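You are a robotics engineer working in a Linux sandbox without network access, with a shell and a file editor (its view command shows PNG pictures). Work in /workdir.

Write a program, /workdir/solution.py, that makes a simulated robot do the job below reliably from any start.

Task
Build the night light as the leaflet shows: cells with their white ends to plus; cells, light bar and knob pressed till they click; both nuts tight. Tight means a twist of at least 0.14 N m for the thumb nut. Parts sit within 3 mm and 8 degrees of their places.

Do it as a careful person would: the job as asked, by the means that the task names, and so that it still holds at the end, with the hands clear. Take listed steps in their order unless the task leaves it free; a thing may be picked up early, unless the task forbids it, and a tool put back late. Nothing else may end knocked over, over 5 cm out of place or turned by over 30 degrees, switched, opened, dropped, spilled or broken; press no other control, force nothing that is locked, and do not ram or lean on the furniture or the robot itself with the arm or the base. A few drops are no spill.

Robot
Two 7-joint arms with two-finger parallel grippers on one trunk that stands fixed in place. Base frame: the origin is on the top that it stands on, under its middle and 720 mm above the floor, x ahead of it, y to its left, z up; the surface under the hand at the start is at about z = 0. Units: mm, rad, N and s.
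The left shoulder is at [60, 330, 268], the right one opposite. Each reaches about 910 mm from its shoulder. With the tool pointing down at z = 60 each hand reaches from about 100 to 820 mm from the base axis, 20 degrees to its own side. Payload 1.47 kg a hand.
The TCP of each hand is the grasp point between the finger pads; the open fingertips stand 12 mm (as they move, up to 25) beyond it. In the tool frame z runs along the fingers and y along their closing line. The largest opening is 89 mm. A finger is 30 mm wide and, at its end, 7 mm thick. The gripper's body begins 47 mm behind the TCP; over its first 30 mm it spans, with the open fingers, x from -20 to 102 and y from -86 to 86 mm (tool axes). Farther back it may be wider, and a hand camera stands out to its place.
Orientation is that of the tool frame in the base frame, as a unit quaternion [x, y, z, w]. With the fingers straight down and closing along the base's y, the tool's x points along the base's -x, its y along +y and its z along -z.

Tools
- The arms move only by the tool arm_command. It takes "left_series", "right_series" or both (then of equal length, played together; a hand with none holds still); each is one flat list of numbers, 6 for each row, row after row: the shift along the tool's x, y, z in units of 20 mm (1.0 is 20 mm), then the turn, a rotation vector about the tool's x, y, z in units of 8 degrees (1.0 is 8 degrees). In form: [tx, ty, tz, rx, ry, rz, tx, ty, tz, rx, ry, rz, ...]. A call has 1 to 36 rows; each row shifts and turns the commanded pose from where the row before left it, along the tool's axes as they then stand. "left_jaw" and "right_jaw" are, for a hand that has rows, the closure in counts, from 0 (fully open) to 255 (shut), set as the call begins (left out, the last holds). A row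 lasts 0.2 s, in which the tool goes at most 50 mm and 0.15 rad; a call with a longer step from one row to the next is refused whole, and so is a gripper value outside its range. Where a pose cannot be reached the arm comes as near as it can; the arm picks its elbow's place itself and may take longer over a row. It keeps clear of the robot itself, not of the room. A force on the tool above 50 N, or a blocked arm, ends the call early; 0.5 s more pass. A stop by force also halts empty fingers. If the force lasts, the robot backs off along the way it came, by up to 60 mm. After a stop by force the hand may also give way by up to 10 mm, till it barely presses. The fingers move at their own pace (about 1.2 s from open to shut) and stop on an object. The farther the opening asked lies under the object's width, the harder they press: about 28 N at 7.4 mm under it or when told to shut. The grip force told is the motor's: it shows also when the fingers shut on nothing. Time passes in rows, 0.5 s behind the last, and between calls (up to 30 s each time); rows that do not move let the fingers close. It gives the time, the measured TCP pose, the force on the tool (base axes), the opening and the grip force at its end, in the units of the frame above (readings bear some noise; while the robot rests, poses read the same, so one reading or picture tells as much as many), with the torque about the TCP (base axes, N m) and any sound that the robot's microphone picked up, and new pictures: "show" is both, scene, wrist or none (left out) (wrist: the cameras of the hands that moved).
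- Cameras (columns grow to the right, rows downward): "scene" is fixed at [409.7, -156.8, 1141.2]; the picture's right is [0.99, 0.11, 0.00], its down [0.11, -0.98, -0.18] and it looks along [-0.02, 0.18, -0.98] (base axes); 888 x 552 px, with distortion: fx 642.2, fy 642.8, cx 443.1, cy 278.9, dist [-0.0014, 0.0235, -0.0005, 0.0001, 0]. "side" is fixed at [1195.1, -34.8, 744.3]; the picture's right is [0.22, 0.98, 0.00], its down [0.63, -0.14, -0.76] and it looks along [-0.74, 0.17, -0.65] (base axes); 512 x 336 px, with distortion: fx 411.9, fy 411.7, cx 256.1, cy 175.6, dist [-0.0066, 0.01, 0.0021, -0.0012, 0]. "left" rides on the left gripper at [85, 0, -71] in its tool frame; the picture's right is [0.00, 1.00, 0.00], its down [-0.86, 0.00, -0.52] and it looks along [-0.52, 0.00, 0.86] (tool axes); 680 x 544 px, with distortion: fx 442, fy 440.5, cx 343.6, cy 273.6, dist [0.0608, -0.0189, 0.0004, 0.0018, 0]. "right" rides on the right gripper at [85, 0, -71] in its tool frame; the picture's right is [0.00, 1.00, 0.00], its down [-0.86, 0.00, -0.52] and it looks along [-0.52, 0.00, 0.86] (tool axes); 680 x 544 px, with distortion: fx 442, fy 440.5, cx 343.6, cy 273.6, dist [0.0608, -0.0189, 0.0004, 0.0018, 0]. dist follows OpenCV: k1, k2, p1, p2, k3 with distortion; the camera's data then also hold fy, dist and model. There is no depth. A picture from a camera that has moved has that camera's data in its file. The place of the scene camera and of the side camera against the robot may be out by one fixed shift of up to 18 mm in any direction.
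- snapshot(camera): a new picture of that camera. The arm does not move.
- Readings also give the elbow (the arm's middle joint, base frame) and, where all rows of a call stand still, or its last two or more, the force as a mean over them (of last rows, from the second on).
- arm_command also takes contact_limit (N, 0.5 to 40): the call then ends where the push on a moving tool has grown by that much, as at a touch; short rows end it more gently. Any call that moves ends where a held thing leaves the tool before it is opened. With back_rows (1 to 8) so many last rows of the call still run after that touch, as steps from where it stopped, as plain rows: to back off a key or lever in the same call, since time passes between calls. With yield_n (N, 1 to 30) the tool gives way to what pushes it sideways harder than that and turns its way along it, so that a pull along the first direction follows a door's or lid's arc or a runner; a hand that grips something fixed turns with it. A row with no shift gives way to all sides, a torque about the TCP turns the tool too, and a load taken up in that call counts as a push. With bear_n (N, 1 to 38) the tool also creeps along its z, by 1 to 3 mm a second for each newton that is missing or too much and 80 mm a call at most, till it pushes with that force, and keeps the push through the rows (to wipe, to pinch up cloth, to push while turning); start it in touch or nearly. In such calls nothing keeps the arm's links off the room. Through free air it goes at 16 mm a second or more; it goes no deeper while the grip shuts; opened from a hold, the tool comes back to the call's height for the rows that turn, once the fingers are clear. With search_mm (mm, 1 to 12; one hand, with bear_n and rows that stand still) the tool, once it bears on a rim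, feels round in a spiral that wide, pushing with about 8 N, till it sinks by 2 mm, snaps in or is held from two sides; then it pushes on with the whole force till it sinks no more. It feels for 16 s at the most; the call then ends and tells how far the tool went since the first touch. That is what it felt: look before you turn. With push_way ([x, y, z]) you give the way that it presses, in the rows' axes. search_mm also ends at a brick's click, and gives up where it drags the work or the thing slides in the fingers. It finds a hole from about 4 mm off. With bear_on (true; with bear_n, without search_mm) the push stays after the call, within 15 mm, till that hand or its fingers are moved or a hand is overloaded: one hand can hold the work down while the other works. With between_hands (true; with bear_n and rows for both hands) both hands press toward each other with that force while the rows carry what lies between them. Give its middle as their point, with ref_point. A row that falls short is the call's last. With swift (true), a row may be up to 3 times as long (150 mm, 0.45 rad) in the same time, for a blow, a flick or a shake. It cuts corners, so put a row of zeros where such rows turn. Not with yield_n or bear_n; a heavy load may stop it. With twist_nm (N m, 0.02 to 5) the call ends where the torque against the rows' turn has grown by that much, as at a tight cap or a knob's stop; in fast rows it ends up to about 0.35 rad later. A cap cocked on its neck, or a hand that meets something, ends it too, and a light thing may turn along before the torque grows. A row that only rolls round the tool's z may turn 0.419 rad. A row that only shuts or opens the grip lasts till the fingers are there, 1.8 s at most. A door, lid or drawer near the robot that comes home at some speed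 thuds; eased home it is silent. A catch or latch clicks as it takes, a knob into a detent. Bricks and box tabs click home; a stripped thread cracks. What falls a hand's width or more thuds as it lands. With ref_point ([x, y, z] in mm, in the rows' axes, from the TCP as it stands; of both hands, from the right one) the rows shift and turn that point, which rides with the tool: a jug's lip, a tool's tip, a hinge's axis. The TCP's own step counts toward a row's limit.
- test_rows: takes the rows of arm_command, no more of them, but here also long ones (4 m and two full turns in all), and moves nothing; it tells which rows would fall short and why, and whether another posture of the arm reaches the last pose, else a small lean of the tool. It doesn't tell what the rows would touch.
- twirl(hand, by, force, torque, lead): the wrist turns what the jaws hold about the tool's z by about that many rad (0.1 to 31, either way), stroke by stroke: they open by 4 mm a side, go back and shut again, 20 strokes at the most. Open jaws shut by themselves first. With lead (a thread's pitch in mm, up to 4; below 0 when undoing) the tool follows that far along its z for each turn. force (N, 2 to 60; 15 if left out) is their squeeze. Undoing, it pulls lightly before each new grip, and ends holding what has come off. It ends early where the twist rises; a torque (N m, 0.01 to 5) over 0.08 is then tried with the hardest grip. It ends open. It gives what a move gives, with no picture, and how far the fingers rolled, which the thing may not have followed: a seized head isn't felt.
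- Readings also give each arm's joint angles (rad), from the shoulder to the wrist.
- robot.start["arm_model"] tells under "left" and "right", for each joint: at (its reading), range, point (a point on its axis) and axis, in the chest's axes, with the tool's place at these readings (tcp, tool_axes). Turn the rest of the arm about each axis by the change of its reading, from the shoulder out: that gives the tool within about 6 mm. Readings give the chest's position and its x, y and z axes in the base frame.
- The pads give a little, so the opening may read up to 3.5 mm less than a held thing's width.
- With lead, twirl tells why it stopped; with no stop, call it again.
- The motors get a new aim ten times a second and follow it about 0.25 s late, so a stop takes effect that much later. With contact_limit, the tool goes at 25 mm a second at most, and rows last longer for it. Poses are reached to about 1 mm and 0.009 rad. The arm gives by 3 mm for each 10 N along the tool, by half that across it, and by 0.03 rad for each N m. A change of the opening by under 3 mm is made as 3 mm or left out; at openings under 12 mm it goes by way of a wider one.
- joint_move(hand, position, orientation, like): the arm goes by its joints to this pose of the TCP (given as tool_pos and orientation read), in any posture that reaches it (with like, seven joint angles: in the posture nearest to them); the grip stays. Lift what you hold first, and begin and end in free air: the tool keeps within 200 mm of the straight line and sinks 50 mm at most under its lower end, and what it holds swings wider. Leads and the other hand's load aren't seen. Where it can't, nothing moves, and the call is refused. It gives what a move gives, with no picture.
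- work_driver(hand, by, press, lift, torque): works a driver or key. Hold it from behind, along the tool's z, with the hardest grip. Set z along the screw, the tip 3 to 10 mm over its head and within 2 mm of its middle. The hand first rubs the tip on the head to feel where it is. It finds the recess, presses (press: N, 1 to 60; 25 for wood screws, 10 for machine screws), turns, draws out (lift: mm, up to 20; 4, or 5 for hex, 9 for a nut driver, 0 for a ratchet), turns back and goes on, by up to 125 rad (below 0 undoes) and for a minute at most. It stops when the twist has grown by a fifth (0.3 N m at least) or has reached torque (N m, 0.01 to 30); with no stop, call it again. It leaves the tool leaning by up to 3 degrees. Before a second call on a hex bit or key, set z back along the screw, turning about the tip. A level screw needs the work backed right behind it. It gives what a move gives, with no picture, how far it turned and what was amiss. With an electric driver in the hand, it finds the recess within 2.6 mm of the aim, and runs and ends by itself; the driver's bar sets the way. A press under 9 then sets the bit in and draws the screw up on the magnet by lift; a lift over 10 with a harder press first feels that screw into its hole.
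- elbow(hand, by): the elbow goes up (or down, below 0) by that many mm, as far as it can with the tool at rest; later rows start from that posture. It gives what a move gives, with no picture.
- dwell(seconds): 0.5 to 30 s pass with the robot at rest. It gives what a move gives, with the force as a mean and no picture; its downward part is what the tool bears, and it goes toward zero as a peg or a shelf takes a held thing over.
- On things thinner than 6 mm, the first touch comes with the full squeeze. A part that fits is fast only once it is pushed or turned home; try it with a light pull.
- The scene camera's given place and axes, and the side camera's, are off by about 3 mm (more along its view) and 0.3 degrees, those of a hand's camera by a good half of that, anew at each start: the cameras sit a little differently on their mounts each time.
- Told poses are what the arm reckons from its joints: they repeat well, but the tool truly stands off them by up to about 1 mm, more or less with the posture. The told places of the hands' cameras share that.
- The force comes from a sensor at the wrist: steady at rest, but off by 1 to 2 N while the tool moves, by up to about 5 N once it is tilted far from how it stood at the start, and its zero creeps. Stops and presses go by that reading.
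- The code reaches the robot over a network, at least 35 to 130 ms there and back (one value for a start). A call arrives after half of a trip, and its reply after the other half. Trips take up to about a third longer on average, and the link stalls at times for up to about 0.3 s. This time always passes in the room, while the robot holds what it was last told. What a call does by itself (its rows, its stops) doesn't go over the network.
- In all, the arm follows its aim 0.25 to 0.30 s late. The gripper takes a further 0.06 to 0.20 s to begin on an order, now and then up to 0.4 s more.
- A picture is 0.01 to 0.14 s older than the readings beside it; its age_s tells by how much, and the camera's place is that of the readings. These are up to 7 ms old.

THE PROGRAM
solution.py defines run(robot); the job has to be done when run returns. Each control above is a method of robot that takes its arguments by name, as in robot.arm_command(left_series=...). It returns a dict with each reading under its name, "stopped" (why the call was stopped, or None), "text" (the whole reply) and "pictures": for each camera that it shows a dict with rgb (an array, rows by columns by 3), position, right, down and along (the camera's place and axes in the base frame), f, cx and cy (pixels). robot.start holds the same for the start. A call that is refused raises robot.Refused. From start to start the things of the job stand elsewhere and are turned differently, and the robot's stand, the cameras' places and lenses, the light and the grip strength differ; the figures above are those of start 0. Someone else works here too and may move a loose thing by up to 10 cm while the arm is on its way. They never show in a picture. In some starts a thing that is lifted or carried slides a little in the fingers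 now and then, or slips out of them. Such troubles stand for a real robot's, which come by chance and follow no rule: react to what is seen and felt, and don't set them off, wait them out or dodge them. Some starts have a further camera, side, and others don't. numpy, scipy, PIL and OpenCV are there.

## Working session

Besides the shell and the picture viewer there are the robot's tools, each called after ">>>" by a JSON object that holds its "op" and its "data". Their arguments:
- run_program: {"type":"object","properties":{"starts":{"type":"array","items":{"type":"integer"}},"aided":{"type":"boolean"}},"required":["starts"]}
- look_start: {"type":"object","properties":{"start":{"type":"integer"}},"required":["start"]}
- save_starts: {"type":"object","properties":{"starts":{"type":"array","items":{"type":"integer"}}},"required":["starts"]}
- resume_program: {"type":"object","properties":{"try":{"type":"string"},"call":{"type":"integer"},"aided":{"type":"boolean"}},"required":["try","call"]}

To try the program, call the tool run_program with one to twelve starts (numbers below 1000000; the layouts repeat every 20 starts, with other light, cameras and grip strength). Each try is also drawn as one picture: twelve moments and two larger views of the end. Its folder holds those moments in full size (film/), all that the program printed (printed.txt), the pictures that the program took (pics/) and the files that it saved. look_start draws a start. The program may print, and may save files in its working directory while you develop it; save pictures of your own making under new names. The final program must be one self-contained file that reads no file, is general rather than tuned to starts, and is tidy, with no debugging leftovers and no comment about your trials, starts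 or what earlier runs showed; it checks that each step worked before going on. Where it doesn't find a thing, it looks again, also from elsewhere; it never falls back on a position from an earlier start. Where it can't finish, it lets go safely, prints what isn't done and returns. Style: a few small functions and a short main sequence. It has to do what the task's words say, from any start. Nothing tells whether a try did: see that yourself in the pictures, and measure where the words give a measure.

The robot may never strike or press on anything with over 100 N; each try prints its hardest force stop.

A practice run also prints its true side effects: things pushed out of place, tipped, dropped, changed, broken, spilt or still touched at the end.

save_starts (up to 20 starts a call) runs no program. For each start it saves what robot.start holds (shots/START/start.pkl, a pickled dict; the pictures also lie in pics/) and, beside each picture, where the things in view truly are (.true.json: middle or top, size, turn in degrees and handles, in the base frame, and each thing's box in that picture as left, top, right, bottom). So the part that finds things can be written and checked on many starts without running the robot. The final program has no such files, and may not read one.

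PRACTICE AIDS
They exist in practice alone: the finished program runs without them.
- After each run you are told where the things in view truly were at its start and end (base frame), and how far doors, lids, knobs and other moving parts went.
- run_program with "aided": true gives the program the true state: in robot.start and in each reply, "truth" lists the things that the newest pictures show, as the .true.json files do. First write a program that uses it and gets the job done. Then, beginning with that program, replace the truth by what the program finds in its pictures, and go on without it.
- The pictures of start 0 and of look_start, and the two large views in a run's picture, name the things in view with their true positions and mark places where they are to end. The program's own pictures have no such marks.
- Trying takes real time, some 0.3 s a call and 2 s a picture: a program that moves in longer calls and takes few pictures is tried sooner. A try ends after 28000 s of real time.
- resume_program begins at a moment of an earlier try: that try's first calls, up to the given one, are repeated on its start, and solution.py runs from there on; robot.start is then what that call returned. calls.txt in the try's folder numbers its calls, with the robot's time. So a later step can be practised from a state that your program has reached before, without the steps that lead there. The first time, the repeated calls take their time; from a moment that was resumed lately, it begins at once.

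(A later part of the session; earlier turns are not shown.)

```bash
cd /workdir && cat src/f_steps.py
```

```text
# ---------------------------------------------------------------------------------------------------------- handling

def grips(width, height, beyond, offsets=(0,), tilts=(0,), rolls=(0,), yaws=(0, pi)):
    """Grips across a part, as cost, width and tool frame; the fingertips go so far beyond a point at that height."""
    def grip(yaw, offset, tilt, roll):
        aside = np.clip(offset, -12, 12)
        point = apply(pose(turn=(0, 0, yaw)), (offset - aside, 0, height))
        depth = beyond + 0.27 * width * abs(roll) - tip_reach(width)
        tool = downward(point, yaw, tilt) @ pose(turn=(roll, 0, 0)) @ pose((aside, 0, depth))
        return abs(offset) / 15 + 4 * abs(tilt) + 3 * abs(roll), width, tool

    return [grip(*choice) for choice in product(yaws, offsets, tilts, rolls)]


def either_way(*values):
    return [0, *values, *-np.array(values)]


def righting_grips(width, height):
    """Grips on a round part from any side, costed by how far from upright the hand can set it down."""
    def cost(offset, tilt):
        return abs(offset) / 15 + 15 * max(0, tilt - 1.15, -0.7 - tilt)

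    return [(cost(offset, tilt), *grips(width, height, 4, [offset], [tilt])[0][1:])
            for offset, tilt in product(either_way(4, 8), np.arange(-2.8, 3.3, 0.2))]


def clutching_grips(part):
    """Grips from above on a small part as it lies, across whichever direction it is narrow enough in."""
    options = []
    for turn in ROUND:
        frame = inv(part.frame) @ pose(part.middle) @ turn
        across = apply(inv(frame), part.kind.surface)[:, 1]
        frame = frame @ pose((0, (across.min() + across.max()) / 2, 0))
        options += [(cost, width, frame @ grip) for cost, width, grip in grips(
            np.ptp(across), 0, 3, either_way(6, 12), either_way(0.3), yaws=[0]) if width < NARROW]
    return options


def bar_grips(offsets):
    """Grips across the light bar, also askew for when it rests on its pegs and an edge; shallow ones cost more."""
    return [(cost + extra, width, grip) for extra, beyond in ((0, 4.3), (3, 2.3))
            for cost, width, grip in grips(35.8, 9.9, beyond, offsets, either_way(0.15), either_way(0.2, 0.4), [0])]


def face_grips(height):
    """Grips on a panel from above, with the fingertips at that height or, at a cost, higher up."""
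    return [(extra / 5, *grip[1:]) for extra in (0, 10, 18) for grip in grips(4, height + extra, 0)]


def corner_grips(kind):
    """Grips on a panel's faces, at its outermost corner in any direction."""
    frames = [pose(turn=(0, angle, 0)) for angle in np.arange(12) * pi / 6]
    corners = [kind.surface[(kind.surface @ frame[:3, 2]).argmax()] * (1, 0, 1) for frame in frames]
    return [(cost, 4, pose(corner) @ frame @ grip) for corner, frame in zip(corners, frames)
            for cost, beyond in ((3, 18), (12, 10)) for _, _, grip in grips(4, 0, beyond)]


def passing_grips(flip, width, height, beyond):
    """Grips near either end of a part that lies overturned so, which leave its middle free for the other hand."""
    options = grips(width, height, beyond, (55, -55), rolls=either_way(0.25))
    return [(cost, width, inv(flip) @ grip) for cost, _, grip in options]


# turns leave a part the same; grips serve to build it in, spare grips only to move it to a free spot, and passing grips
# to hand it over; entry is how far above its seat it may first meet something, and slack how far it rests unpressed.
Handling = namedtuple("Handling", "turns entry slack grips spare passing", defaults=[[]])
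ROUND = [pose(turn=(0, 0, angle)) for angle in np.arange(24) * pi / 12]
ROLLED = [pose((0, 0, 6.9), (angle, 0, 0)) @ pose((0, 0, -6.9)) for angle in either_way(0.15)]
TAB_GRIPS = [(4 * lift, TAB, face @ pose(turn=(pi / 2, 0, 0)) @ downward((0, -9, lift - 2 + tip_reach(TAB)), yaw))
             for lift, face, yaw in product((0.5, 1.2, 1.9), BOTH_WAYS, (pi / 2, -pi / 2))]
EDGE_GRIPS = [grip for quarters in (1, 3) for grip in passing_grips(overturned(9.85, quarters, 17.9), 6.5, 30, 6)]
BOSS_GRIPS = [(cost - beyond / 2 + 1, width, inv(NUT_FLIP) @ grip)
              for beyond in (1.7, 1) for cost, width, grip in grips(14, 12, beyond, either_way(4, 8), yaws=[0])]
HANDLING = {
    CELL: Handling(
        ROLLED, entry=13, slack=8.5,
        grips=grips(13.8, 6.9, 3.5, either_way(6, 12), either_way(0.15, 0.3)),
        spare=[*grips(13.8, 6.9, 3.5, either_way(18, 26, 31), either_way(0.3)),
               *grips(13.8, 6.9, -0.5, either_way(8), (0.4, -0.4)),
               *grips(49, 6.9, 3.5, either_way(4, 9, 13), either_way(0.25, 0.5), yaws=(pi / 2, -pi / 2))]),
    BAR: Handling(
        BOTH_WAYS, entry=8, slack=6, grips=bar_grips(either_way(15, 30)), spare=bar_grips(either_way(45, 58, 70)[1:]),
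        passing=passing_grips(BAR_FLIP, 35.8, 3.15, 1.7) + EDGE_GRIPS),
    COVER: Handling(
        [np.eye(4)], entry=49, slack=2,
        grips=grips(59, 26, 10, either_way(15)),
        spare=grips(59, 30, 5, either_way(35)),
        passing=[grip for way in zip(COVER_FLIPS, (38, 59, 38), (46, 26, 46)) for grip in passing_grips(*way, 8)]),
    NUT: Handling(
        ROUND, entry=11, slack=7, grips=grips(22, 9.5, 4.5, either_way(4, 8), yaws=[0]), spare=righting_grips(22, 9.5),
        passing=BOSS_GRIPS),
    KNOB: Handling(
        ROUND, entry=11, slack=5, grips=grips(21, 9, 4, either_way(4, 8), yaws=[0]), spare=righting_grips(21, 8)),
    **{kind: Handling(
        [np.eye(4)], entry=13, slack=2.5, grips=face_grips(height), spare=corner_grips(kind), passing=TAB_GRIPS)
       for kind, height in zip(PANELS, (18, 55, 88))},
}
MEETING_SPOTS = [(480, 0, 170), (540, -60, 220), (440, -80, 300)]
NARROW = 30
Plan = namedtuple("Plan", "cost arm widths gap grip take_turn put_turn", defaults=[None] * 6)


def rate_tool(bench, tool, gaps, thing):
    """The cost of closing the fingers with the tool at this frame, for leaning and for being near other things."""
    lean, room = pi - lean_of(tool), 4 * (lean_of(tool) > pi - 1)
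    for gap, back in zip((*gaps, gaps[0]), (1, 1, 20)):
        room = room > 0.3 and bench.room([Thing(hand_kind(round(gap)), tool @ pose((0, 0, -back)))], room, thing)
    return (4 - room) ** 2 / 3 + 3 * lean + 10 * max(0, lean - 0.3) if room > 0.3 else np.inf


def cheapest(bench, tools, gaps, thing):
    """For each arm, the cost and the index of the cheapest among these tool frames."""
    best = {arm: (np.inf, 0) for arm in bench.arms}
    rated = [(rate_tool(bench, tool, gaps, thing) + bench.whim(), n) for n, tool in enumerate(tools)]
    for (cost, n), arm in product(sorted(rated), best):
        if cost < best[arm][0]:
            best[arm] = min(best[arm], (cost + bench.strain(arm, tools[n]), n))
    return best


def plan_grip(bench, thing, choices, target=None):
    """The best of these grips for taking the thing and putting it at the target.

    With no target it is only taken, and a small part may then turn its narrowest side to the fingers.
    """
    handling, best = HANDLING[thing.kind], Plan(np.inf)
    options = [(cost + extra, width, width + play, grip)
               for play, extra in ((13, 0), (7, 1.5), (4.5, 6)) for cost, width, grip in choices]
    for cost, width, gap, grip in sorted(options, key=first):
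        if cost > best.cost:
            break
        least = 13.8 if target is None and thing.kind in SMALL and width < NARROW else width
        takes = cheapest(bench, [thing.frame @ turn @ grip for turn in handling.turns], (gap, least), thing)
        puts = dict.fromkeys(takes, (0, 0))
        if target is not None and cost + min(takes.values())[0] < best.cost:
            tools = [raised(target, handling.slack) @ turn @ grip for turn in handling.turns]
            puts = cheapest(bench, tools, (width + 8, width), thing)
        for arm in bench.arms:
            total = cost + takes[arm][0] + puts[arm][0] + 0.7 * (arm is not bench.out)
            if total < best.cost:
                turns = handling.turns[takes[arm][1]], handling.turns[puts[arm][1]]
                best = Plan(total, arm, (least, width), gap, grip, *turns)
    return best


def plan_removal(bench, part):
    """The best grip for just taking the part away from where it lies."""
    handling = HANDLING[part.kind]
    plan = plan_grip(bench, part, handling.grips + handling.spare)
    return plan_grip(bench, part, clutching_grips(part)) if part.kind in SMALL and not plan.arm else plan


def take(bench, thing, plan):
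    """Closes the fingers on the thing, from close by and after a last look at it."""
    arm, name, others = plan.arm, thing.kind.name, bench.others(thing)
    view, belief = arm.look(), stiffness((3, 3, 0.5), (0.01, 0.01, 0.03), arm.tool)
    frame, support = fit(thing.kind, thing.frame, belief, [view], others)
    if support > FAINT:
        thing.frame = frame
    elif hidden_share(thing, view.eye, others) < 0.5:
        raise Trouble(f"the {name} is not where it was")
    goal = thing.frame @ plan.take_turn @ plan.grip
    arm.reach(goal @ pose((0, 0, -26 if thing.kind in (COVER, *PANELS) else -16)))
    if arm.touch(goal[:3, 2] * (inv(arm.tool) @ goal)[2, 3]):
        arm.move(arm.aim @ pose((0, 0, -0.7)))
    deep_enough = (inv(arm.tool) @ goal)[2, 3] < 2.5
    if deep_enough:
        arm.grip(0)
    if not deep_enough or not plan.widths[0] - 4 < arm.gap < plan.widths[1] + 2:
        arm.grip(plan.gap)
        arm.move(goal @ pose((0, 0, -45)))
        raise Trouble(f"the {name} was not caught")
    in_hand = inv(arm.tool) @ thing.frame @ plan.take_turn
    arm.held, arm.taken_at = thing, arm.aim
    arm.grasp = moved(in_hand, (0, -apply(in_hand, thing.kind.middle)[1], 0))


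def pick(bench, thing, plan):
    """Takes the thing and lifts it."""
    arm = plan.arm
    arm.grip(plan.gap)
    bench.travel(arm, thing.frame @ plan.take_turn @ plan.grip @ pose((0, 0, -45)))
    take(bench, thing, plan)
    arm.move(arm.aim @ pose((0, 0, -20)), 4)
    arm.move(arm.aim @ pose((0, 0, -30)))


def free_spot(bench, arm, wanted):
    """A tool frame that has the held part on a free spot of the board, as little askew as the hand can turn it.

    Unless it is itself the part that is wanted, it is kept well away from that one.
    """
    def askew(tilt):
        frame = downward((0, 0, 0), 0, tilt) @ held.frame
        return (abs(frame[2, 0]) if held.kind is CELL else lean_of(frame)) + abs(tilt) / 9

    held = Thing(arm.held.kind, arm.grasp)
    tilt = min(np.arange(-0.4, 0.86, 0.05), key=askew)
    spots = apply(bench.board.frame, grid(np.arange(-250, 251, 25), np.arange(-110, 111, 22), [0]))
    spots = sorted(spots, key=lambda spot: norm(spot - (440, 0, 0)) + norm(spot - arm.tool[:3, 3]) / 2)
    for (clearing, strain), spot in product(zip(CLEARINGS, (3, 6, 99)), spots):
        if bench.room([Thing(clearing, pose(spot))], 4) < 4:
            continue
        tools = [downward((0, 0, 0), yaw, tilt) for yaw in np.arange(12) * pi / 6]
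        for tool in sorted(tools, key=lambda tool: angle_between(arm.tool, tool)):
            lowest = min(part.surface[:, 2].min() for part in arm.hand(tool))
            tool = moved(tool, (*(spot - apply(tool, held.middle))[:2], BOARD_TOP - lowest))
            hand = arm.hand(raised(tool, 8), arm.gap + 10)
            is_apart = wanted is arm.held or hand[1].room_to(wanted, 30) >= 30
            if is_apart and bench.room(hand, 7) >= 7 and bench.strain(arm, tool) < strain:
                return tool
    raise Trouble("there is no free spot")


def release(arm):
    """Opens the fingers a little and draws them back."""
    arm.held.frame, arm.held = arm.tool @ arm.grasp, None
    arm.grip(max(arm.gap + 10, 14))
    arm.move(arm.aim @ pose((0, 0, -55)))


def set_down(bench, arm, tool):
    """Lowers the held part till it rests, with the tool near this frame, and lets go."""
    bench.travel(arm, raised(tool, 35))
    arm.reach(raised(tool, 18))
    arm.touch((0, 0, -22))
    release(arm)


def rate_meeting(bench, giver, giving, taking):
    """The cost of having both tools at these frames, or infinity where the arms would come near each other."""
    arms, tools = (giver, bench.partner(giver)), (giving, taking)
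    if taking[2, 2] > 0.2 or taking[1, 2] * giver.inward > -0.3:
        return np.inf
    cost = sum(bench.strain(arm, tool) for arm, tool in zip(arms, tools))
    if cost == np.inf or cdist(*(arm.links(bench.posture(arm, tool)) for arm, tool in zip(arms, tools))).min() < 130:
        return np.inf
    hands = [Thing(hand_kind(round(OPEN)), tool) for tool in tools]
    return cost - hands[0].room_to(hands[1], 6) - bench.room([*giver.hand(giving), hands[1]], 25)


def plan_handover(bench, giver, target):
    """The best tool frame for holding an overturned part out, and the plan for the hand that takes it to the target."""
    part, taker, plans, options = giver.held, bench.partner(giver), [], []
    handling, shy = HANDLING[part.kind], pose((0, 0, -3 * (part.kind is NUT)))
    for (_, width, grip), turn in product((grip for grip in handling.grips if grip[0] == 0), handling.turns):
        tool = raised(target, handling.slack) @ turn @ grip
        cost = bench.strain(taker, tool) + min(rate_tool(bench, tool, (width + 8, width), part), 20)
        plans.append(Plan(cost, taker, (width, width), width + 16, turn @ grip @ shy, np.eye(4)))
    for place, yaw, lean, roll in product(MEETING_SPOTS, either_way(0.5), (pi / 4, pi / 2), np.arange(4) * pi / 2):
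        giving = downward(place, yaw) @ pose(turn=(giver.inward * lean, 0, 0)) @ pose(turn=(0, 0, roll))
        for plan in sorted(plans, key=first)[:6]:
            cost = plan.cost + rate_meeting(bench, giver, giving, giving @ giver.grasp @ plan.grip)
            options.append((cost + abs(yaw) + bench.whim(), giving, plan))
    cost, giving, plan = min(options, key=first)
    if cost == np.inf:
        raise Trouble("the hands cannot meet")
    return giving, plan


def hand_over(bench, giver, target):
    """Passes an overturned part to the other hand, which takes it by its top."""
    part, (giving, plan) = giver.held, plan_handover(bench, giver, target)
    bench.travel(giver, giving)
    part.frame, taker = giver.tool @ giver.grasp, plan.arm
    try:
        taker.grip(plan.gap)
        bench.follow(taker, part.frame @ plan.grip @ pose((0, 0, -45)))
        take(bench, part, plan)
        taker.taken_at, bench.out = target @ plan.grip, taker
        release(giver)
    finally:
        idle = bench.partner(bench.out)
        bench.follow(idle, idle.parking)


def refit_held(arm, view, grasp):
    """Measures how the part sits in the fingers, which took it with this grasp. A tall one may have slid far down."""
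    kind, tool = view.hand.pop().kind, view.hand[0].frame
    along, pitch = (0.15, 0.004) if kind in (NUT, KNOB, *PANELS) else (3, 0.03)
    belief = stiffness((along, 0.4, 2), (0.1 if kind is BAR else 0.005, pitch, 0.004), tool)
    guesses = [tool @ pose((0, 0, slide)) @ grasp for slide in range(0, 36 if kind in (COVER, *PANELS) else 1, 5)]
    frame, support = max((fit(kind, guess, belief, [view], [], (4, 2.5, 1.5, 0.8)) for guess in guesses), key=second)
    if support > FAINT:
        arm.grasp = inv(tool) @ frame
    view.hand.append(Thing(kind, tool @ arm.grasp))
    return support


def tap_rim(arm, tool):
    """Taps the held panel on the rim beside its slot, which shows how far it has slid in the fingers."""
    arm.reach(raised(tool, 16))
    if arm.touch((0, 0, -22)):
        arm.grasp = pose((0, 0, (arm.tool - tool)[2, 3])) @ arm.grasp
    arm.move(raised(arm.tool, 8), 4)


def over_seat(arm, anchor, seat, height, side=0):
    """The tool frame that has the held part so high over its seat, which is given in the anchor's frame."""
    return raised(anchor.frame @ seat @ pose((0, side, 0)) @ inv(arm.grasp), height)


def sight_seat(bench, arm, anchor, seat, grasp):
    """Measures the anchor and the held part, first from beside the seat and then from right over it."""
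    def look_from(tool):
        bench.travel(arm, tool)
        view = arm.look()
        refit_held(arm, view, grasp)
        return view

    def merit(tool):
        return bench.posture(arm, tool) is not None, bench.room(arm.hand(tool), 20), anchor.local(tool[:3, 3])[1]

    entry = HANDLING[arm.held.kind].entry
    sides = [over_seat(arm, anchor, seat, entry + 30) @ pose((0, side, 0)) for side in (-45, 45)]
    view = look_from(max(sides, key=merit))
    if not bench.refit(anchor, [view], reaches=(8, 5, 3, 1.5, 0.8)):
        raise Trouble(f"the {anchor.kind.name} is not where it was")
    bench.refit(anchor, [view, look_from(over_seat(arm, anchor, seat, entry + 14))], reaches=(3, 1.5, 0.8))


def sink(arm, seated, slack):
    """Lowers the tool gently toward that frame, and tells whether it came within the slack."""
    for _ in range(3):
        arm.touch((0, 0, (seated - arm.tool)[2, 3] - 3))
        if (arm.tool - seated)[2, 3] < slack:
            return True
        arm.push(4)
    return False


def put(bench, arm, anchor, seat):
    """Lowers the held part into its seat and leaves it gripped. Where it does not go in, tries a little aside."""
    kind, handling, grasp = arm.held.kind, HANDLING[arm.held.kind], arm.grasp
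    for offset in sorted(grid(*[either_way(1, 2)] * 2), key=norm)[:13]:
        sight_seat(bench, arm, anchor, seat, grasp)
        if kind in PANELS:
            tap_rim(arm, over_seat(arm, anchor, seat, SLOT_DEPTH, 6))
        arm.reach(over_seat(arm, anchor, seat, handling.entry + 5) @ pose((*offset, 0)))
        if sink(arm, over_seat(arm, anchor, seat, 0), handling.slack):
            return
        arm.move(raised(arm.aim, handling.entry + 8), 4)
    raise Trouble(f"the {kind.name} does not go in")


def top_of(thing):
    return thing.surface[:, 2].max()


def fingers_at(place, gap, frame):
    """Tool frames square to the given frame that have the fingertips, so far apart, at the place."""
    heading = np.arctan2(frame[1, 0], frame[0, 0])
    return [raised(downward(place, heading + n * pi / 2), tip_reach(gap)) for n in range(4)]


def come_over(bench, thing, gaps, tools):
    """Brings the handiest arm just above the thing, over the best of these tool frames; returns the arm and that."""
    best = cheapest(bench, tools, gaps, thing)
    arm = min(best, key=lambda arm: best[arm][0] + 0.7 * (arm is not bench.out))
    if best[arm][0] == np.inf:
        raise Trouble(f"the {thing.kind.name} is out of reach")
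    tool = tools[best[arm][1]]
    above = raised(tool, top_of(thing) + 5 + tip_reach(gaps[1]) - tool[2, 3])
    arm.grip(gaps[0])
    bench.travel(arm, raised(above, 30))
    arm.reach(above)
    return arm, tool


def can_be_gripped(bench, part, frame):
    """Whether the fingers would have room round a small part at this frame, at a bar's end or at a panel's tab."""
    if part.kind in SMALL:
        return bench.room([Thing(CLEARINGS[1], pose((*apply(frame, part.kind.middle)[:2], 4)))], 7, part) >= 7
    options = grips(35.8, 9.9, 6, (55, -55)) + EDGE_GRIPS if part.kind is BAR else TAB_GRIPS[:4]
    return any(bench.room([Thing(hand_kind(width + 19), frame @ grip)], 1.5, part) >= 1.5 for _, width, grip in options)


def slides_free(bench, part, tool, shift):
    """Whether the part, with the shut fingers at this tool frame, can slide by the shift and then be gripped."""
    level = levelled(part.frame, BAR.middle, 0) if part.kind is BAR and abs(part.frame[2, 2]) > 0.4 else part.frame
    if not can_be_gripped(bench, part, moved(level, shift + (0, 0, 3))):
        return False
    way = [Thing(kind, moved(frame, shift * share + (0, 0, 3)))
           for share in np.linspace(1, 0.1, 10) for kind, frame in ((part.kind, part.frame), (hand_kind(0), tool))]
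    return bench.room(way, 1, part) >= min(1, bench.room([Thing(part.kind, raised(part.frame, 3))], 2, part) - 1)


def drag(bench, part):
    """Slides the part under the fingertips to where it can be gripped. Tells whether there is such a place."""
    place = (*part.middle[:2], top_of(part) if part.kind in SMALL else part.middle[2] + 2)
    arm, tool = come_over(bench, part, (0, 0), fingers_at(place, 0, bench.base.frame))
    shifts = [shift for shift in grid(*[np.arange(-120, 121, 10)] * 2, [0]) if norm(shift) > 15]
    shifts.sort(key=lambda shift: norm(shift) + 20 * bench.whim())
    shift = next((shift for shift in shifts if slides_free(bench, part, tool, shift)), None)
    if shift is not None and arm.touch((0, 0, (tool - arm.tool)[2, 3] - 5)):
        for _ in range(6):
            arm.push(8)
            arm.move(moved(arm.aim, shift / 6), 4)
        arm.push(0)
        part.frame = moved(part.frame, shift)
    arm.move(raised(arm.aim, 45))
    return shift is not None


def shove(bench, bar):
    """Pushes the light bar by one end to where it can be gripped. Tells whether there is such a place."""
    for distance, end in sorted(product(range(30, 131, 10), (70, -70)), key=lambda way: way[0] + 20 * bench.whim()):
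        heading = -np.sign(end) * bar.frame[:3, 0] * (1, 1, 0) / norm(bar.frame[:2, 0])
        tools = fingers_at(apply(bar.frame, (end, 0, 9.85)) - 20 * heading - (0, 0, 2), 0, bar.frame)
        tools = [tool for tool in tools if slides_free(bench, bar, tool, distance * heading)]
        if tools and min(cheapest(bench, tools, (0, 0), bar).values())[0] < np.inf:
            arm, tool = come_over(bench, bar, (0, 0), tools)
            start, stuck = arm.tool, arm.touch((0, 0, (tool - arm.tool)[2, 3]))
            stuck = stuck or arm.move(moved(arm.aim, (distance + 15) * heading), 5, contact_limit=6)
            bar.frame = moved(bar.frame, heading * max(0, (arm.tool - start)[:3, 3] @ heading - 10))
            arm.move(moved(arm.aim, (0, 0, 45) - 4 * heading))
            bench.setbacks += stuck
            return True
    return False


def press(bench, thing):
    """Presses the part with shut fingers till it clicks."""
    arm, _ = come_over(bench, thing, (0, 0), fingers_at((*thing.middle[:2], top_of(thing)), 0, bench.base.frame))
    clicks = arm.clicks
    touched = arm.touch((0, 0, -10))
    for force in range(5, 45 * touched, 5):
        arm.push(force)
        if arm.clicks > clicks and force >= 20:
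            break
    arm.push(5)
    arm.push(0)
    arm.move(raised(arm.aim, 45))
    return touched


def turn_nut(arm):
    """One stroke on a gripped nut, bearing on it to hold the base still. Tells whether the nut is tight."""
    arm.push(10)
    tight = arm.roll(4, 0.12, twist_nm=0.06)
    if tight:
        for force in (10, 18, 22):
            arm.push(force)
        tight = arm.roll(0.8, 0.02, twist_nm=0.2)
    arm.push(0)
    return tight


def tighten(bench, nut):
    """Screws the nut down stroke by stroke, and tells whether it came tight."""
    place = (*nut.middle[:2], bench.base.frame[2, 3] + 54)
    arm, tool = come_over(bench, nut, (32, 22), fingers_at(place, 22, bench.base.frame))
    tight, strokes = False, 0 if arm.touch((0, 0, (tool - arm.tool)[2, 3])) else 16
    while strokes and not tight:
        arm.roll(-2 - arm.inward * arm.joints[6])
        arm.reach(moved(arm.aim, (tool - arm.aim)[:3, 3]))
        arm.grip(0)
        strokes = (strokes - 1) * (abs(arm.gap - 21.5) < 2)
        tight = strokes and turn_nut(arm)
        arm.grip(32)
    arm.move(raised(arm.tool, 45))
    return tight


# --------------------------------------------------------------------------------------------------------------- job

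STEPS = [
    (CELL, (29.5, 18, 14.1)), (CELL, (-29.5, 18, 14.1)), (BAR, (0, 18, 23)), (COVER, (0, 18, 10)),
    (NUT, (-84, 18, 48)), (NUT, (84, 18, 48)), (KNOB, (0, -30, 13)),
    *[(kind, (0, y, 40)) for kind, y in zip(PANELS, (3, 18, 33))],
]
FASTEN = {CELL: press, BAR: press, KNOB: press, NUT: tighten}


def height_in_seat(thing, target):
    """How far the part stands above its seat; infinite where it is not in the seat's mouth, or the wrong way round."""
    miss = thing.middle - apply(target, thing.kind.middle)
    askew = min(angle_between(target @ turn, thing.frame) for turn in HANDLING[thing.kind].turns)
    return miss[2] if norm(miss[:2]) < 2.8 and askew < 0.25 and -3 < miss[2] < HANDLING[thing.kind].slack else np.inf


def move_aside(bench, thing):
    """Takes the part to a free spot, or first the loose part that keeps the fingers from it, or else drags it."""
    near = [part for kind in (*SMALL, BAR, COVER) for part in bench.loose(kind) if part.room_to(thing, 25) < 25]
    for part in dict.fromkeys([thing, *sorted(near, key=lambda part: part.room_to(thing, 25))]):
        plan, is_flat = plan_removal(bench, part), part.kind in PANELS and abs(part.frame[2, 1]) > 0.8
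        if plan.arm:
            pick(bench, part, plan)
            set_down(bench, plan.arm, free_spot(bench, plan.arm, thing))
        if plan.arm or (is_flat and drag(bench, part)) or (part.kind is BAR and shove(bench, part)):
            return
    if thing.kind not in SMALL or not drag(bench, thing):
        raise Trouble(f"no grip was found for the {thing.kind.name}")


def bring(bench, thing, seat):
    """Puts the part in its seat; where it is awkward to grip as that needs, it is only moved aside."""
    target, handling = bench.base.frame @ seat, HANDLING[thing.kind]
    plan, passing = plan_grip(bench, thing, handling.grips, target), plan_grip(bench, thing, handling.passing)
    if passing.cost + 10 < plan.cost:
        plan = passing
    elif plan.cost > (20 if thing.kind in PANELS else 5) and plan.cost >= plan_removal(bench, thing).cost + 5:
        return move_aside(bench, thing)
    pick(bench, thing, plan)
    if plan is passing:
        hand_over(bench, plan.arm, target)
    put(bench, bench.out, bench.base, seat @ plan.put_turn)
    bench.out.grasp = bench.out.grasp @ inv(plan.put_turn)
    return release(bench.out)


def let_go(bench):
    """Puts a part that is still in the fingers back in its stand or where it was taken, or else down where it is."""
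    arm = bench.out
    if not (arm and arm.held):
        return
    try:
        arm.move(raised(arm.tool, 40), 5)
        if arm.held.kind in PANELS and arm.grasp[2, 2] < -0.95:
            put(bench, arm, bench.board, STANDS[PANELS.index(arm.held.kind)])
            release(arm)
        else:
            set_down(bench, arm, arm.taken_at)
    except Trouble:
        if arm.held:
            arm.touch((0, 0, -arm.tool[2, 3]))
            release(arm)


def install(bench, kind, seat):
    """Brings a part of this kind to its seat and fastens it, till a look shows it there."""
    thing, fastened, bench.setbacks = bench.next_part(kind), False, 0
    for attempt in range(18):
        try:
            if attempt and fastened is None:
                bench.locate(bench.base)
            bench.locate(thing)
            height = height_in_seat(thing, bench.base.frame @ seat)
            if height < 2.5 and (fastened or kind not in FASTEN):
                return bench.build_in(thing)
            if height < np.inf and kind in FASTEN:
                fastened = FASTEN[kind](bench, thing)
            else:
                fastened = False
                bring(bench, thing, seat)
        except Trouble as trouble:
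            print(trouble)
            let_go(bench)
            fastened, bench.setbacks = None, bench.setbacks + 1
            if bench.setbacks > 5:
                break
    raise Trouble(f"the {kind.name} could not be put in its place")


def run(robot):
    bench, to_do = Bench(robot), list(STEPS)
    try:
        bench.take_stock()
        for kind, place in STEPS:
            install(bench, kind, pose(place))
            to_do.pop(0)
    except (Trouble, robot.Refused) as trouble:
        print(f"{trouble}; not done:", ", ".join(kind.name for kind, _ in to_do))
        let_go(bench)
    try:
        bench.park()
    except Trouble as trouble:
        print(trouble)
```

```bash
cd /workdir && cat src/d_arm.py; cat dev/dbg.py; ls runs/040_start251
```

```text
# -------------------------------------------------------------------------------------------------------------- arms

CAMERA = pose((85, 0, -70.5), (0, -0.5433, 0)) @ pose(turn=(0, 0, pi / 2))
JOINT_GIVE = 1e-3 / np.array([1500, 1500, 1000, 1000, 1000, 800, 800])
TOOL_GIVE = np.diag([0.15, 0.15, 0.3])
ROW_UNITS = np.repeat([20, np.radians(8)], 3)
STILL = np.zeros(6)
LINK_RADIUS = 55


class Trouble(Exception):
    """A step did not work out."""


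class Arm:
    """An arm with its gripper and camera. aim is the pose that it was last told; grasp, the held part's in the tool."""

    def __init__(self, robot, side):
        self.robot, self.side, self.inward = robot, side, 1 if side == "right" else -1
        self.model = {key: np.array(value, float) for key, value in robot.start["arm_model"][side].items()}
        self.chest = pose(robot.start["chest position"])
        self.shoulder = apply(self.chest, self.model["point"][0])
        self.flange = pose(self.model["tcp"], Rotation.from_matrix(self.model["tool_axes"].T).as_rotvec())
        self.camera, self.clicks, self.zero = CAMERA, 0, np.zeros(3)
        self.held = self.grasp = self.taken_at = None
        self.read(robot.start)
        self.aim, self.parking = self.tool, downward((260, -470 * self.inward, 420), -0.6 * self.inward)
        self.parked_joints = self.solve(self.parking, self.rough_joints(self.parking, 1.2))
        self.parked_links = self.links(self.parked_joints)

    def chain(self, joints):
        """The joints' points and axes, and the tool's frame, at these angles."""
        frame, points, axes = self.chest, [], []
        for point, axis, angle in zip(self.model["point"], self.model["axis"], joints - self.model["at"]):
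            points.append(apply(frame, point))
            axes.append(frame[:3, :3] @ axis)
            frame = frame @ pose(point, axis * angle) @ pose(-point)
        return np.array(points), np.array(axes), frame @ self.flange

    def rough_joints(self, goal, swing):
        """Joint angles that roughly point the arm at the goal, with the shoulder swung inward by so much."""
        offset = goal[:3, 3] - 250 * goal[:3, 2] - self.shoulder
        bearing = np.arctan2(offset[1], offset[0])
        return np.array([self.inward * bearing + swing, 0.2, -swing, 2, 0, 1, self.inward * (bearing - yaw_of(goal))])

    def solve(self, goal, like):
        """The joint angles that reach the goal, like the given ones and with the same first angle, or None."""
        joints = like.copy()
        for _ in range(25):
            points, axes, tool = self.chain(joints)
            error = np.r_[(goal - tool)[:3, 3] / 300, turn_of(goal @ inv(tool))]
            if norm(error) < 1e-3:
                joints[6] = (joints[6] + pi) % (2 * pi) - pi
                low, high = self.model["range"].T
                return joints if np.minimum(joints - low, high - joints).min() > 0.12 and joints[3] > 0.7 else None
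            rates = np.hstack([np.cross(axes, tool[:3, 3] - points) / 300, axes])[1:]
            step = np.linalg.solve(rates @ rates.T + 1e-3 * np.eye(6), rates @ error)
            joints[1:] += step / max(1, norm(step) / 0.7)
        return None

    def lifted(self, tool, joints, floor):
        """Postures like the given one that have the tool higher and higher up, and above the floor, or drawn back."""
        lifts = np.unique(np.maximum((0, 40, 90, 160, 240, 330), floor - tool[2, 3]))
        postures = [self.solve(raised(tool, lift), joints) if lift else joints for lift in lifts]
        return [posture for posture in (*postures, self.solve(tool @ pose((0, 0, -90)), joints)) if posture is not None]

    def nudged(self, joints, dice):
        return np.clip(joints + dice.normal(0, 0.35, 7), *(self.model["range"] + (0.2, -0.2)).T)

    def links(self, joints):
        """The middles of balls of LINK_RADIUS that cover the arm from the shoulder to the wrist."""
        points, axes, _ = self.chain(joints)
        shoulder, elbow, wrist = points[[1, 3, 5]]
        housing = shoulder + 70 * self.inward * axes[1]
        return np.vstack([np.linspace(housing, points[2], 5), np.linspace(elbow, wrist, 6),
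                          *(points[n] + np.outer((-45, 45), axes[n]) for n in (3, 5))])

    def hand(self, tool, gap=None):
        """The gripper, and what it holds, with the tool at this frame."""
        held = [Thing(self.held.kind, tool @ self.grasp)] if self.held else []
        return [Thing(hand_kind(round(self.gap if gap is None else gap)), tool), *held]

    def read(self, reply):
        """Takes in a reply, and tells whether the call was stopped."""
        turn = Rotation.from_quat(reply[self.side + "_orientation"]).as_rotvec()
        self.reply, self.tool = reply, pose(reply[self.side + "_tool_pos"], turn)
        self.joints, self.force, self.moment, self.gap = (
            np.array(reply[self.side + key]) for key in ("_joint angles", "_ft_force", "_moment", "_finger_gap"))
        self.gap, self.clicks = float(self.gap), self.clicks + reply["text"].count("snap")
        if reply["stopped"]:
            self.aim = self.tool
        if self.held and "left the tool" in str(reply["stopped"]):
            lost, self.held = self.held, None
            lost.frame = raised(self.tool @ self.grasp, (self.taken_at - self.tool)[2, 3])
            raise Trouble(f"the {lost.kind.name} slipped out of the fingers")
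        return bool(reply["stopped"])

    def send(self, rows, gap=None, **options):
        """Plays rows of shifts in mm and turns in rad."""
        if gap is not None:
            options[self.side + "_jaw"] = round(255 * (1 - min(gap / OPEN, 1)))
        series = (np.array(rows) / ROW_UNITS).ravel().tolist()
        return any(self.read(self.robot.arm_command(**{self.side + "_series": series[n:n + 216]}, **options))
                   for n in range(0, len(series), 216))

    def move(self, goal, step=10, **options):
        """Moves the tool straight to the goal, so many mm a row, and tells whether it was stopped."""
        change, self.aim = inv(self.aim) @ goal, goal
        count = int(max(norm(change[:3, 3]) / step, norm(turn_of(change)) / 0.1)) + 1
        shift, turn = change[:3, 3] / count, turn_of(change) / count
        return self.send([np.r_[apply(pose(turn=-n * turn), shift), turn] for n in range(count)] + [STILL], **options)

    def swing(self, joints, goal):
        """Goes by the joints to the goal in that posture, or else straight if near. Tells whether it was stopped."""
        place, orientation = goal[:3, 3].tolist(), Rotation.from_matrix(goal[:3, :3]).as_quat().tolist()
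        try:
            reply = self.robot.joint_move(hand=self.side, position=place, orientation=orientation, like=joints.tolist())
        except self.robot.Refused:
            if abs(joints - self.joints).max() > 0.6:
                raise Trouble("the arm found no way")
            return self.move(goal)
        self.aim = goal
        return self.read(reply)

    def look(self):
        self.send([STILL], show="wrist")
        picture = self.reply["pictures"][self.side]
        axes = np.column_stack([picture[key] for key in ("right", "down", "along")]) @ CAMERA[:3, :3].T
        self.tool = pose(self.tool[:3, 3], Rotation.from_matrix(axes).as_rotvec())
        return View(picture, self.tool @ self.camera, self.hand(self.tool))

    def grip(self, gap):
        self.send([STILL], gap)

    def reach(self, goal):
        """Moves to a goal close by through free air, and takes out what the arm lags behind."""
        if self.move(goal, contact_limit=8):
            raise Trouble("something is in the way")
        for _ in range(3):
            miss = (goal - self.tool)[:3, 3]
            if norm(miss) > 4:
                raise Trouble("the arm fell short")
            if norm(miss[:2]) > 0.45:
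                self.move(moved(self.aim, 0.7 * miss))
        self.zero = self.force

    def touch(self, shift):
        """Moves slowly by the shift, and tells whether the tool met something."""
        return self.move(moved(self.aim, shift), 2, contact_limit=4)

    def push(self, force):
        """Bears straight down with this force, allowing for how the arm gives."""
        points, axes, tool = self.chain(self.joints)
        rates = np.cross(axes, tool[:3, 3] - points)
        give = rates.T * JOINT_GIVE @ rates + tool[:3, :3] @ TOOL_GIVE @ tool[:3, :3].T
        self.move(moved(self.aim, give @ np.clip(self.force - self.zero - (0, 0, force), -10, 40)), 1.5)

    def roll(self, angle, step=0.4, **options):
        """Turns the tool about its own axis, and tells whether it was stopped."""
        count, self.aim = int(abs(angle) / step) + 1, self.aim @ pose(turn=(0, 0, angle))
        return self.send([(0, 0, 0, 0, 0, angle / count)] * count, **options)

    def calibrate(self, views):
        """Corrects the camera's place on the hand from where the open fingers show in these views."""
        tools = [view.hand[0].frame for view in views]
        for view, tool in zip(views, tools):
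            view.frame, view.hand = CAMERA, []
        fingers, _ = fit(OPEN_FINGERS, np.eye(4), stiffness((3, 3, 3), (1e-5,) * 3), views, [], (5, 4, 3, 2, 1, 0.6))
        self.camera = moved(CAMERA, -fingers[:3, 3])
        for view, tool in zip(views, tools):
            view.frame, view.hand = tool @ self.camera, self.hand(tool)


# ---- debugging appendix (not part of the final program)
import time as _time, traceback as _tb, pickle as _pk
_LOG = open("log.txt", "w", buffering=1)
_S = dict(calls=0, clock=0.0, truth={}, views=[], t0=_time.time())
_NAMES = {'board': 'board', 'leaflet': 'leaflet', 'base': 'light base', 'light bar': 'bar', 'thumb nut': 'nut'}
def _f(a, n=1): return '[' + ' '.join(f'{x:.{n}f}' for x in np.ravel(a)) + ']'
def _log(*a): print(f"#{_S['calls']} {_S['clock']:.0f}s", *a, file=_LOG)
def _fr(kind, F): return f"{_f(apply(F, kind.middle))} yaw {np.degrees(np.arctan2(-F[0,1], F[1,1])):.1f} lean {np.degrees(lean_of(F)):.1f}"
def _vs(kind, F):
    c = [t for t in _S['truth'].get(_NAMES.get(kind.name, kind.name), [])]
    if not c: return ''
    t = min(c, key=lambda t: norm(t['centre'] - apply(F, kind.middle)))
    return f" | d {_f(apply(F, kind.middle) - t['centre'])} yaw {t['yaw']:.0f} tilt {t['tilt']}"
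class _Robot:
    def __init__(s, robot): s.r = robot; s.start = robot.start; s.note(robot.start)
    def note(s, r):
        _S['clock'] = r.get('clock', _S['clock'])
        for k in ('board', 'leaflet', 'light base', 'cover', 'bar', 'nut', 'cell', 'knob', 'forest panel', 'mountain panel', 'sun panel'):
            c = [t for t in r.get('truth', []) if k in t['name'].replace('night light kit', 'kit')]
            if c: _S['truth'][k] = c
    def __getattr__(s, name):
        def call(**k):
            _S['calls'] += 1
            try: r = getattr(s.r, name)(**k)
            except s.r.Refused as e:
                _log('REFUSED', name, e); raise
            s.note(r)
            x = ' | '.join(l for l in r['text'].split('\n') if l and not l.startswith(('left_', 'right_', 'chest', 'clock', 'left joints', 'right joints', 'picture')))
            if x and (r['stopped'] or 'heard' in x or 'reach' in x): _log('    >>', x[:200])
            return r
        return s.r.Refused if name == 'Refused' else call
def _wrap(owner, name, after):
    g = globals(); f = g[name] if owner is None else getattr(owner, name)
    def w(*a, **k):
        t = _time.process_time(); r = f(*a, **k); m = after(r, *a, **k)
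        dt = _time.process_time() - t
        if m: _log(m + (f' ({dt:.0f} cpu)' if dt > 3 else ''))
        return r
    if owner is None: g[name] = w
    else: setattr(owner, name, w)
def _st(a): return f"{a.side[0]} {_f(a.tool[:3,3])} gap {a.gap} F {_f(a.force - a.zero)} Mz {a.moment[2]}"
_wrap(None, 'search', lambda r, kind, views, others: f"search {kind.name} {r[0][1]:.2f} {_fr(kind, r[0][0].frame)}{_vs(kind, r[0][0].frame)}")
_settle = settle
def settle(kind, guesses, views, others, reaches):
    r = _settle(kind, guesses, views, others, reaches); _S['support'] = r[1]; _S['found'] = r[0].frame; return r
_wrap(Bench, 'refit', lambda r, b, t, views, *a, **k: f"  refit {t.kind.name} n{len(views)} {_S['support']:.2f} {_fr(t.kind, _S['found'])}{_vs(t.kind, _S['found'])}")
_fit = fit
def fit(*a, **k):
    r = _fit(*a, **k); _S['fit'] = r; return r
_wrap(None, 'refit_held', lambda r, a, v, g: f"  held {r:.2f} in tool {_f(apply(a.grasp, a.held.kind.middle))} turn {_f(np.degrees(turn_of(a.grasp @ inv(_S['held0']))))} {_fr(a.held.kind, v.hand[1].frame)}{_vs(a.held.kind, v.hand[1].frame)}")
_wrap(None, 'plan_grip', lambda r, b, t, c, *a: c and f"plan {t.kind.name} {'direct' if a else 'passing' if c is HANDLING[t.kind].passing else 'detour'} {r.cost:.1f} " + (f"{r.arm.side} gap {r.gap:.0f} grip {_f(r.grip[:3,3])} z {_f(r.grip[:3,2],2)} tool z {_f((t.frame @ r.take_turn @ r.grip)[:3,2],2)}" if r.arm else ''))
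_wrap(None, 'release', lambda r, a: "released")
_wrap(None, 'height_in_seat', lambda r, t, T: f"seat? {t.kind.name} {r:.1f} miss {_f(t.middle - apply(T, t.kind.middle))}")
def _picked(r, b, t, p):
    a = p.arm; _S['held0'] = a.grasp; return f"picked {t.kind.name} last look {_S['fit'][1]:.2f} {_fr(t.kind, t.frame)} in tool {_f(apply(a.grasp, t.kind.middle))} gap {a.gap} F {_f(a.force - a.zero)}"
_wrap(None, 'take', _picked)
_wrap(None, 'tap_rim', lambda r, a, t: f"   tapped {_f(apply(a.grasp, a.held.kind.middle))}")
_wrap(None, 'drag', lambda r, *a: f'dragged {r}')
_wrap(None, 'shove', lambda r, *a: f'dragged shove {r}')
_wrap(None, 'hand_over', lambda r, *a: 'handed over')
_wrap(Bench, 'follow', lambda r, b, a, g: f"   go {a.side[0]} {_f(g[:3,3],0)} q {_f(a.joints)} links {b.link_room(a, a.joints):.0f}")
_wrap(Arm, 'reach', lambda r, a, g: f"   reach err {_f((a.tool - g)[:3,3])} {_st(a)}")
_wrap(Arm, 'touch', lambda r, a, s: f"   touch {r} {_st(a)}")
_wrap(Arm, 'push', lambda r, a, f: f"   push {f} {_st(a)}")
_wrap(Arm, 'roll', lambda r, a, ang, *x, **k: f"   roll {ang:.2f} {r} yaw {yaw_of(a.tool):.2f} j1 {a.joints[0]:.1f} j7 {a.joints[6]:.2f} links {_S['bench'].link_room(a, a.joints):.0f} {_st(a)}")
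_wrap(Arm, 'calibrate', lambda r, a, v: f"calibrate {_f((a.camera - CAMERA)[:3,3], 2)} {_S['fit'][1]:.2f}")
_wrap(None, 'install', lambda r, b, k, *a: f"=== DONE {k.name}")
def _kn(k): return k.name + ('/c' if k is COVERED_BASE else '')
def _looked(v, a):
    _S['views'].append(dict(call=_S['calls'], side=a.side, frame=v.frame, tool=a.tool, gap=a.gap, held=a.held and (_kn(a.held.kind), a.grasp),
        things=[(_kn(t.kind), t.frame) for t in _S['bench'].others()], truth=a.reply.get('truth')))
    _pk.dump(_S['views'], open('views.pkl', 'wb'))
_wrap(Arm, 'look', _looked)
_wrap(Bench, '__init__', lambda r, b, robot: _S.update(bench=b))
_Ti = Trouble.__init__
def _ti(s, m): _log('!!! TROUBLE', m, _S.get('shut') if 'caught' in m else ''); _Ti(s, m)
_wrap(Arm, 'grip', lambda r, a, g: _S.update(shut=a.gap) if g == 0 else None)
Trouble.__init__ = _ti
_run = run
def run(robot):
    try: _run(_Robot(robot))
    except Exception:
        _log(_tb.format_exc()); print('CRASH', _tb.format_exc()[-300:])
    _log(f'END real {_time.time() - _S["t0"]:.0f} cpu {_time.process_time():.0f}')
calls.txt
film
film.png
log.txt
pics
printed.txt
solution.py
views.pkl
```

```bash
cd /workdir && grep -n -i "twist" runs/040_start251/log.txt | head -40; grep -n -i "twist" runs/040_start251/calls.txt | head -5
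```

```text
(no output)
```

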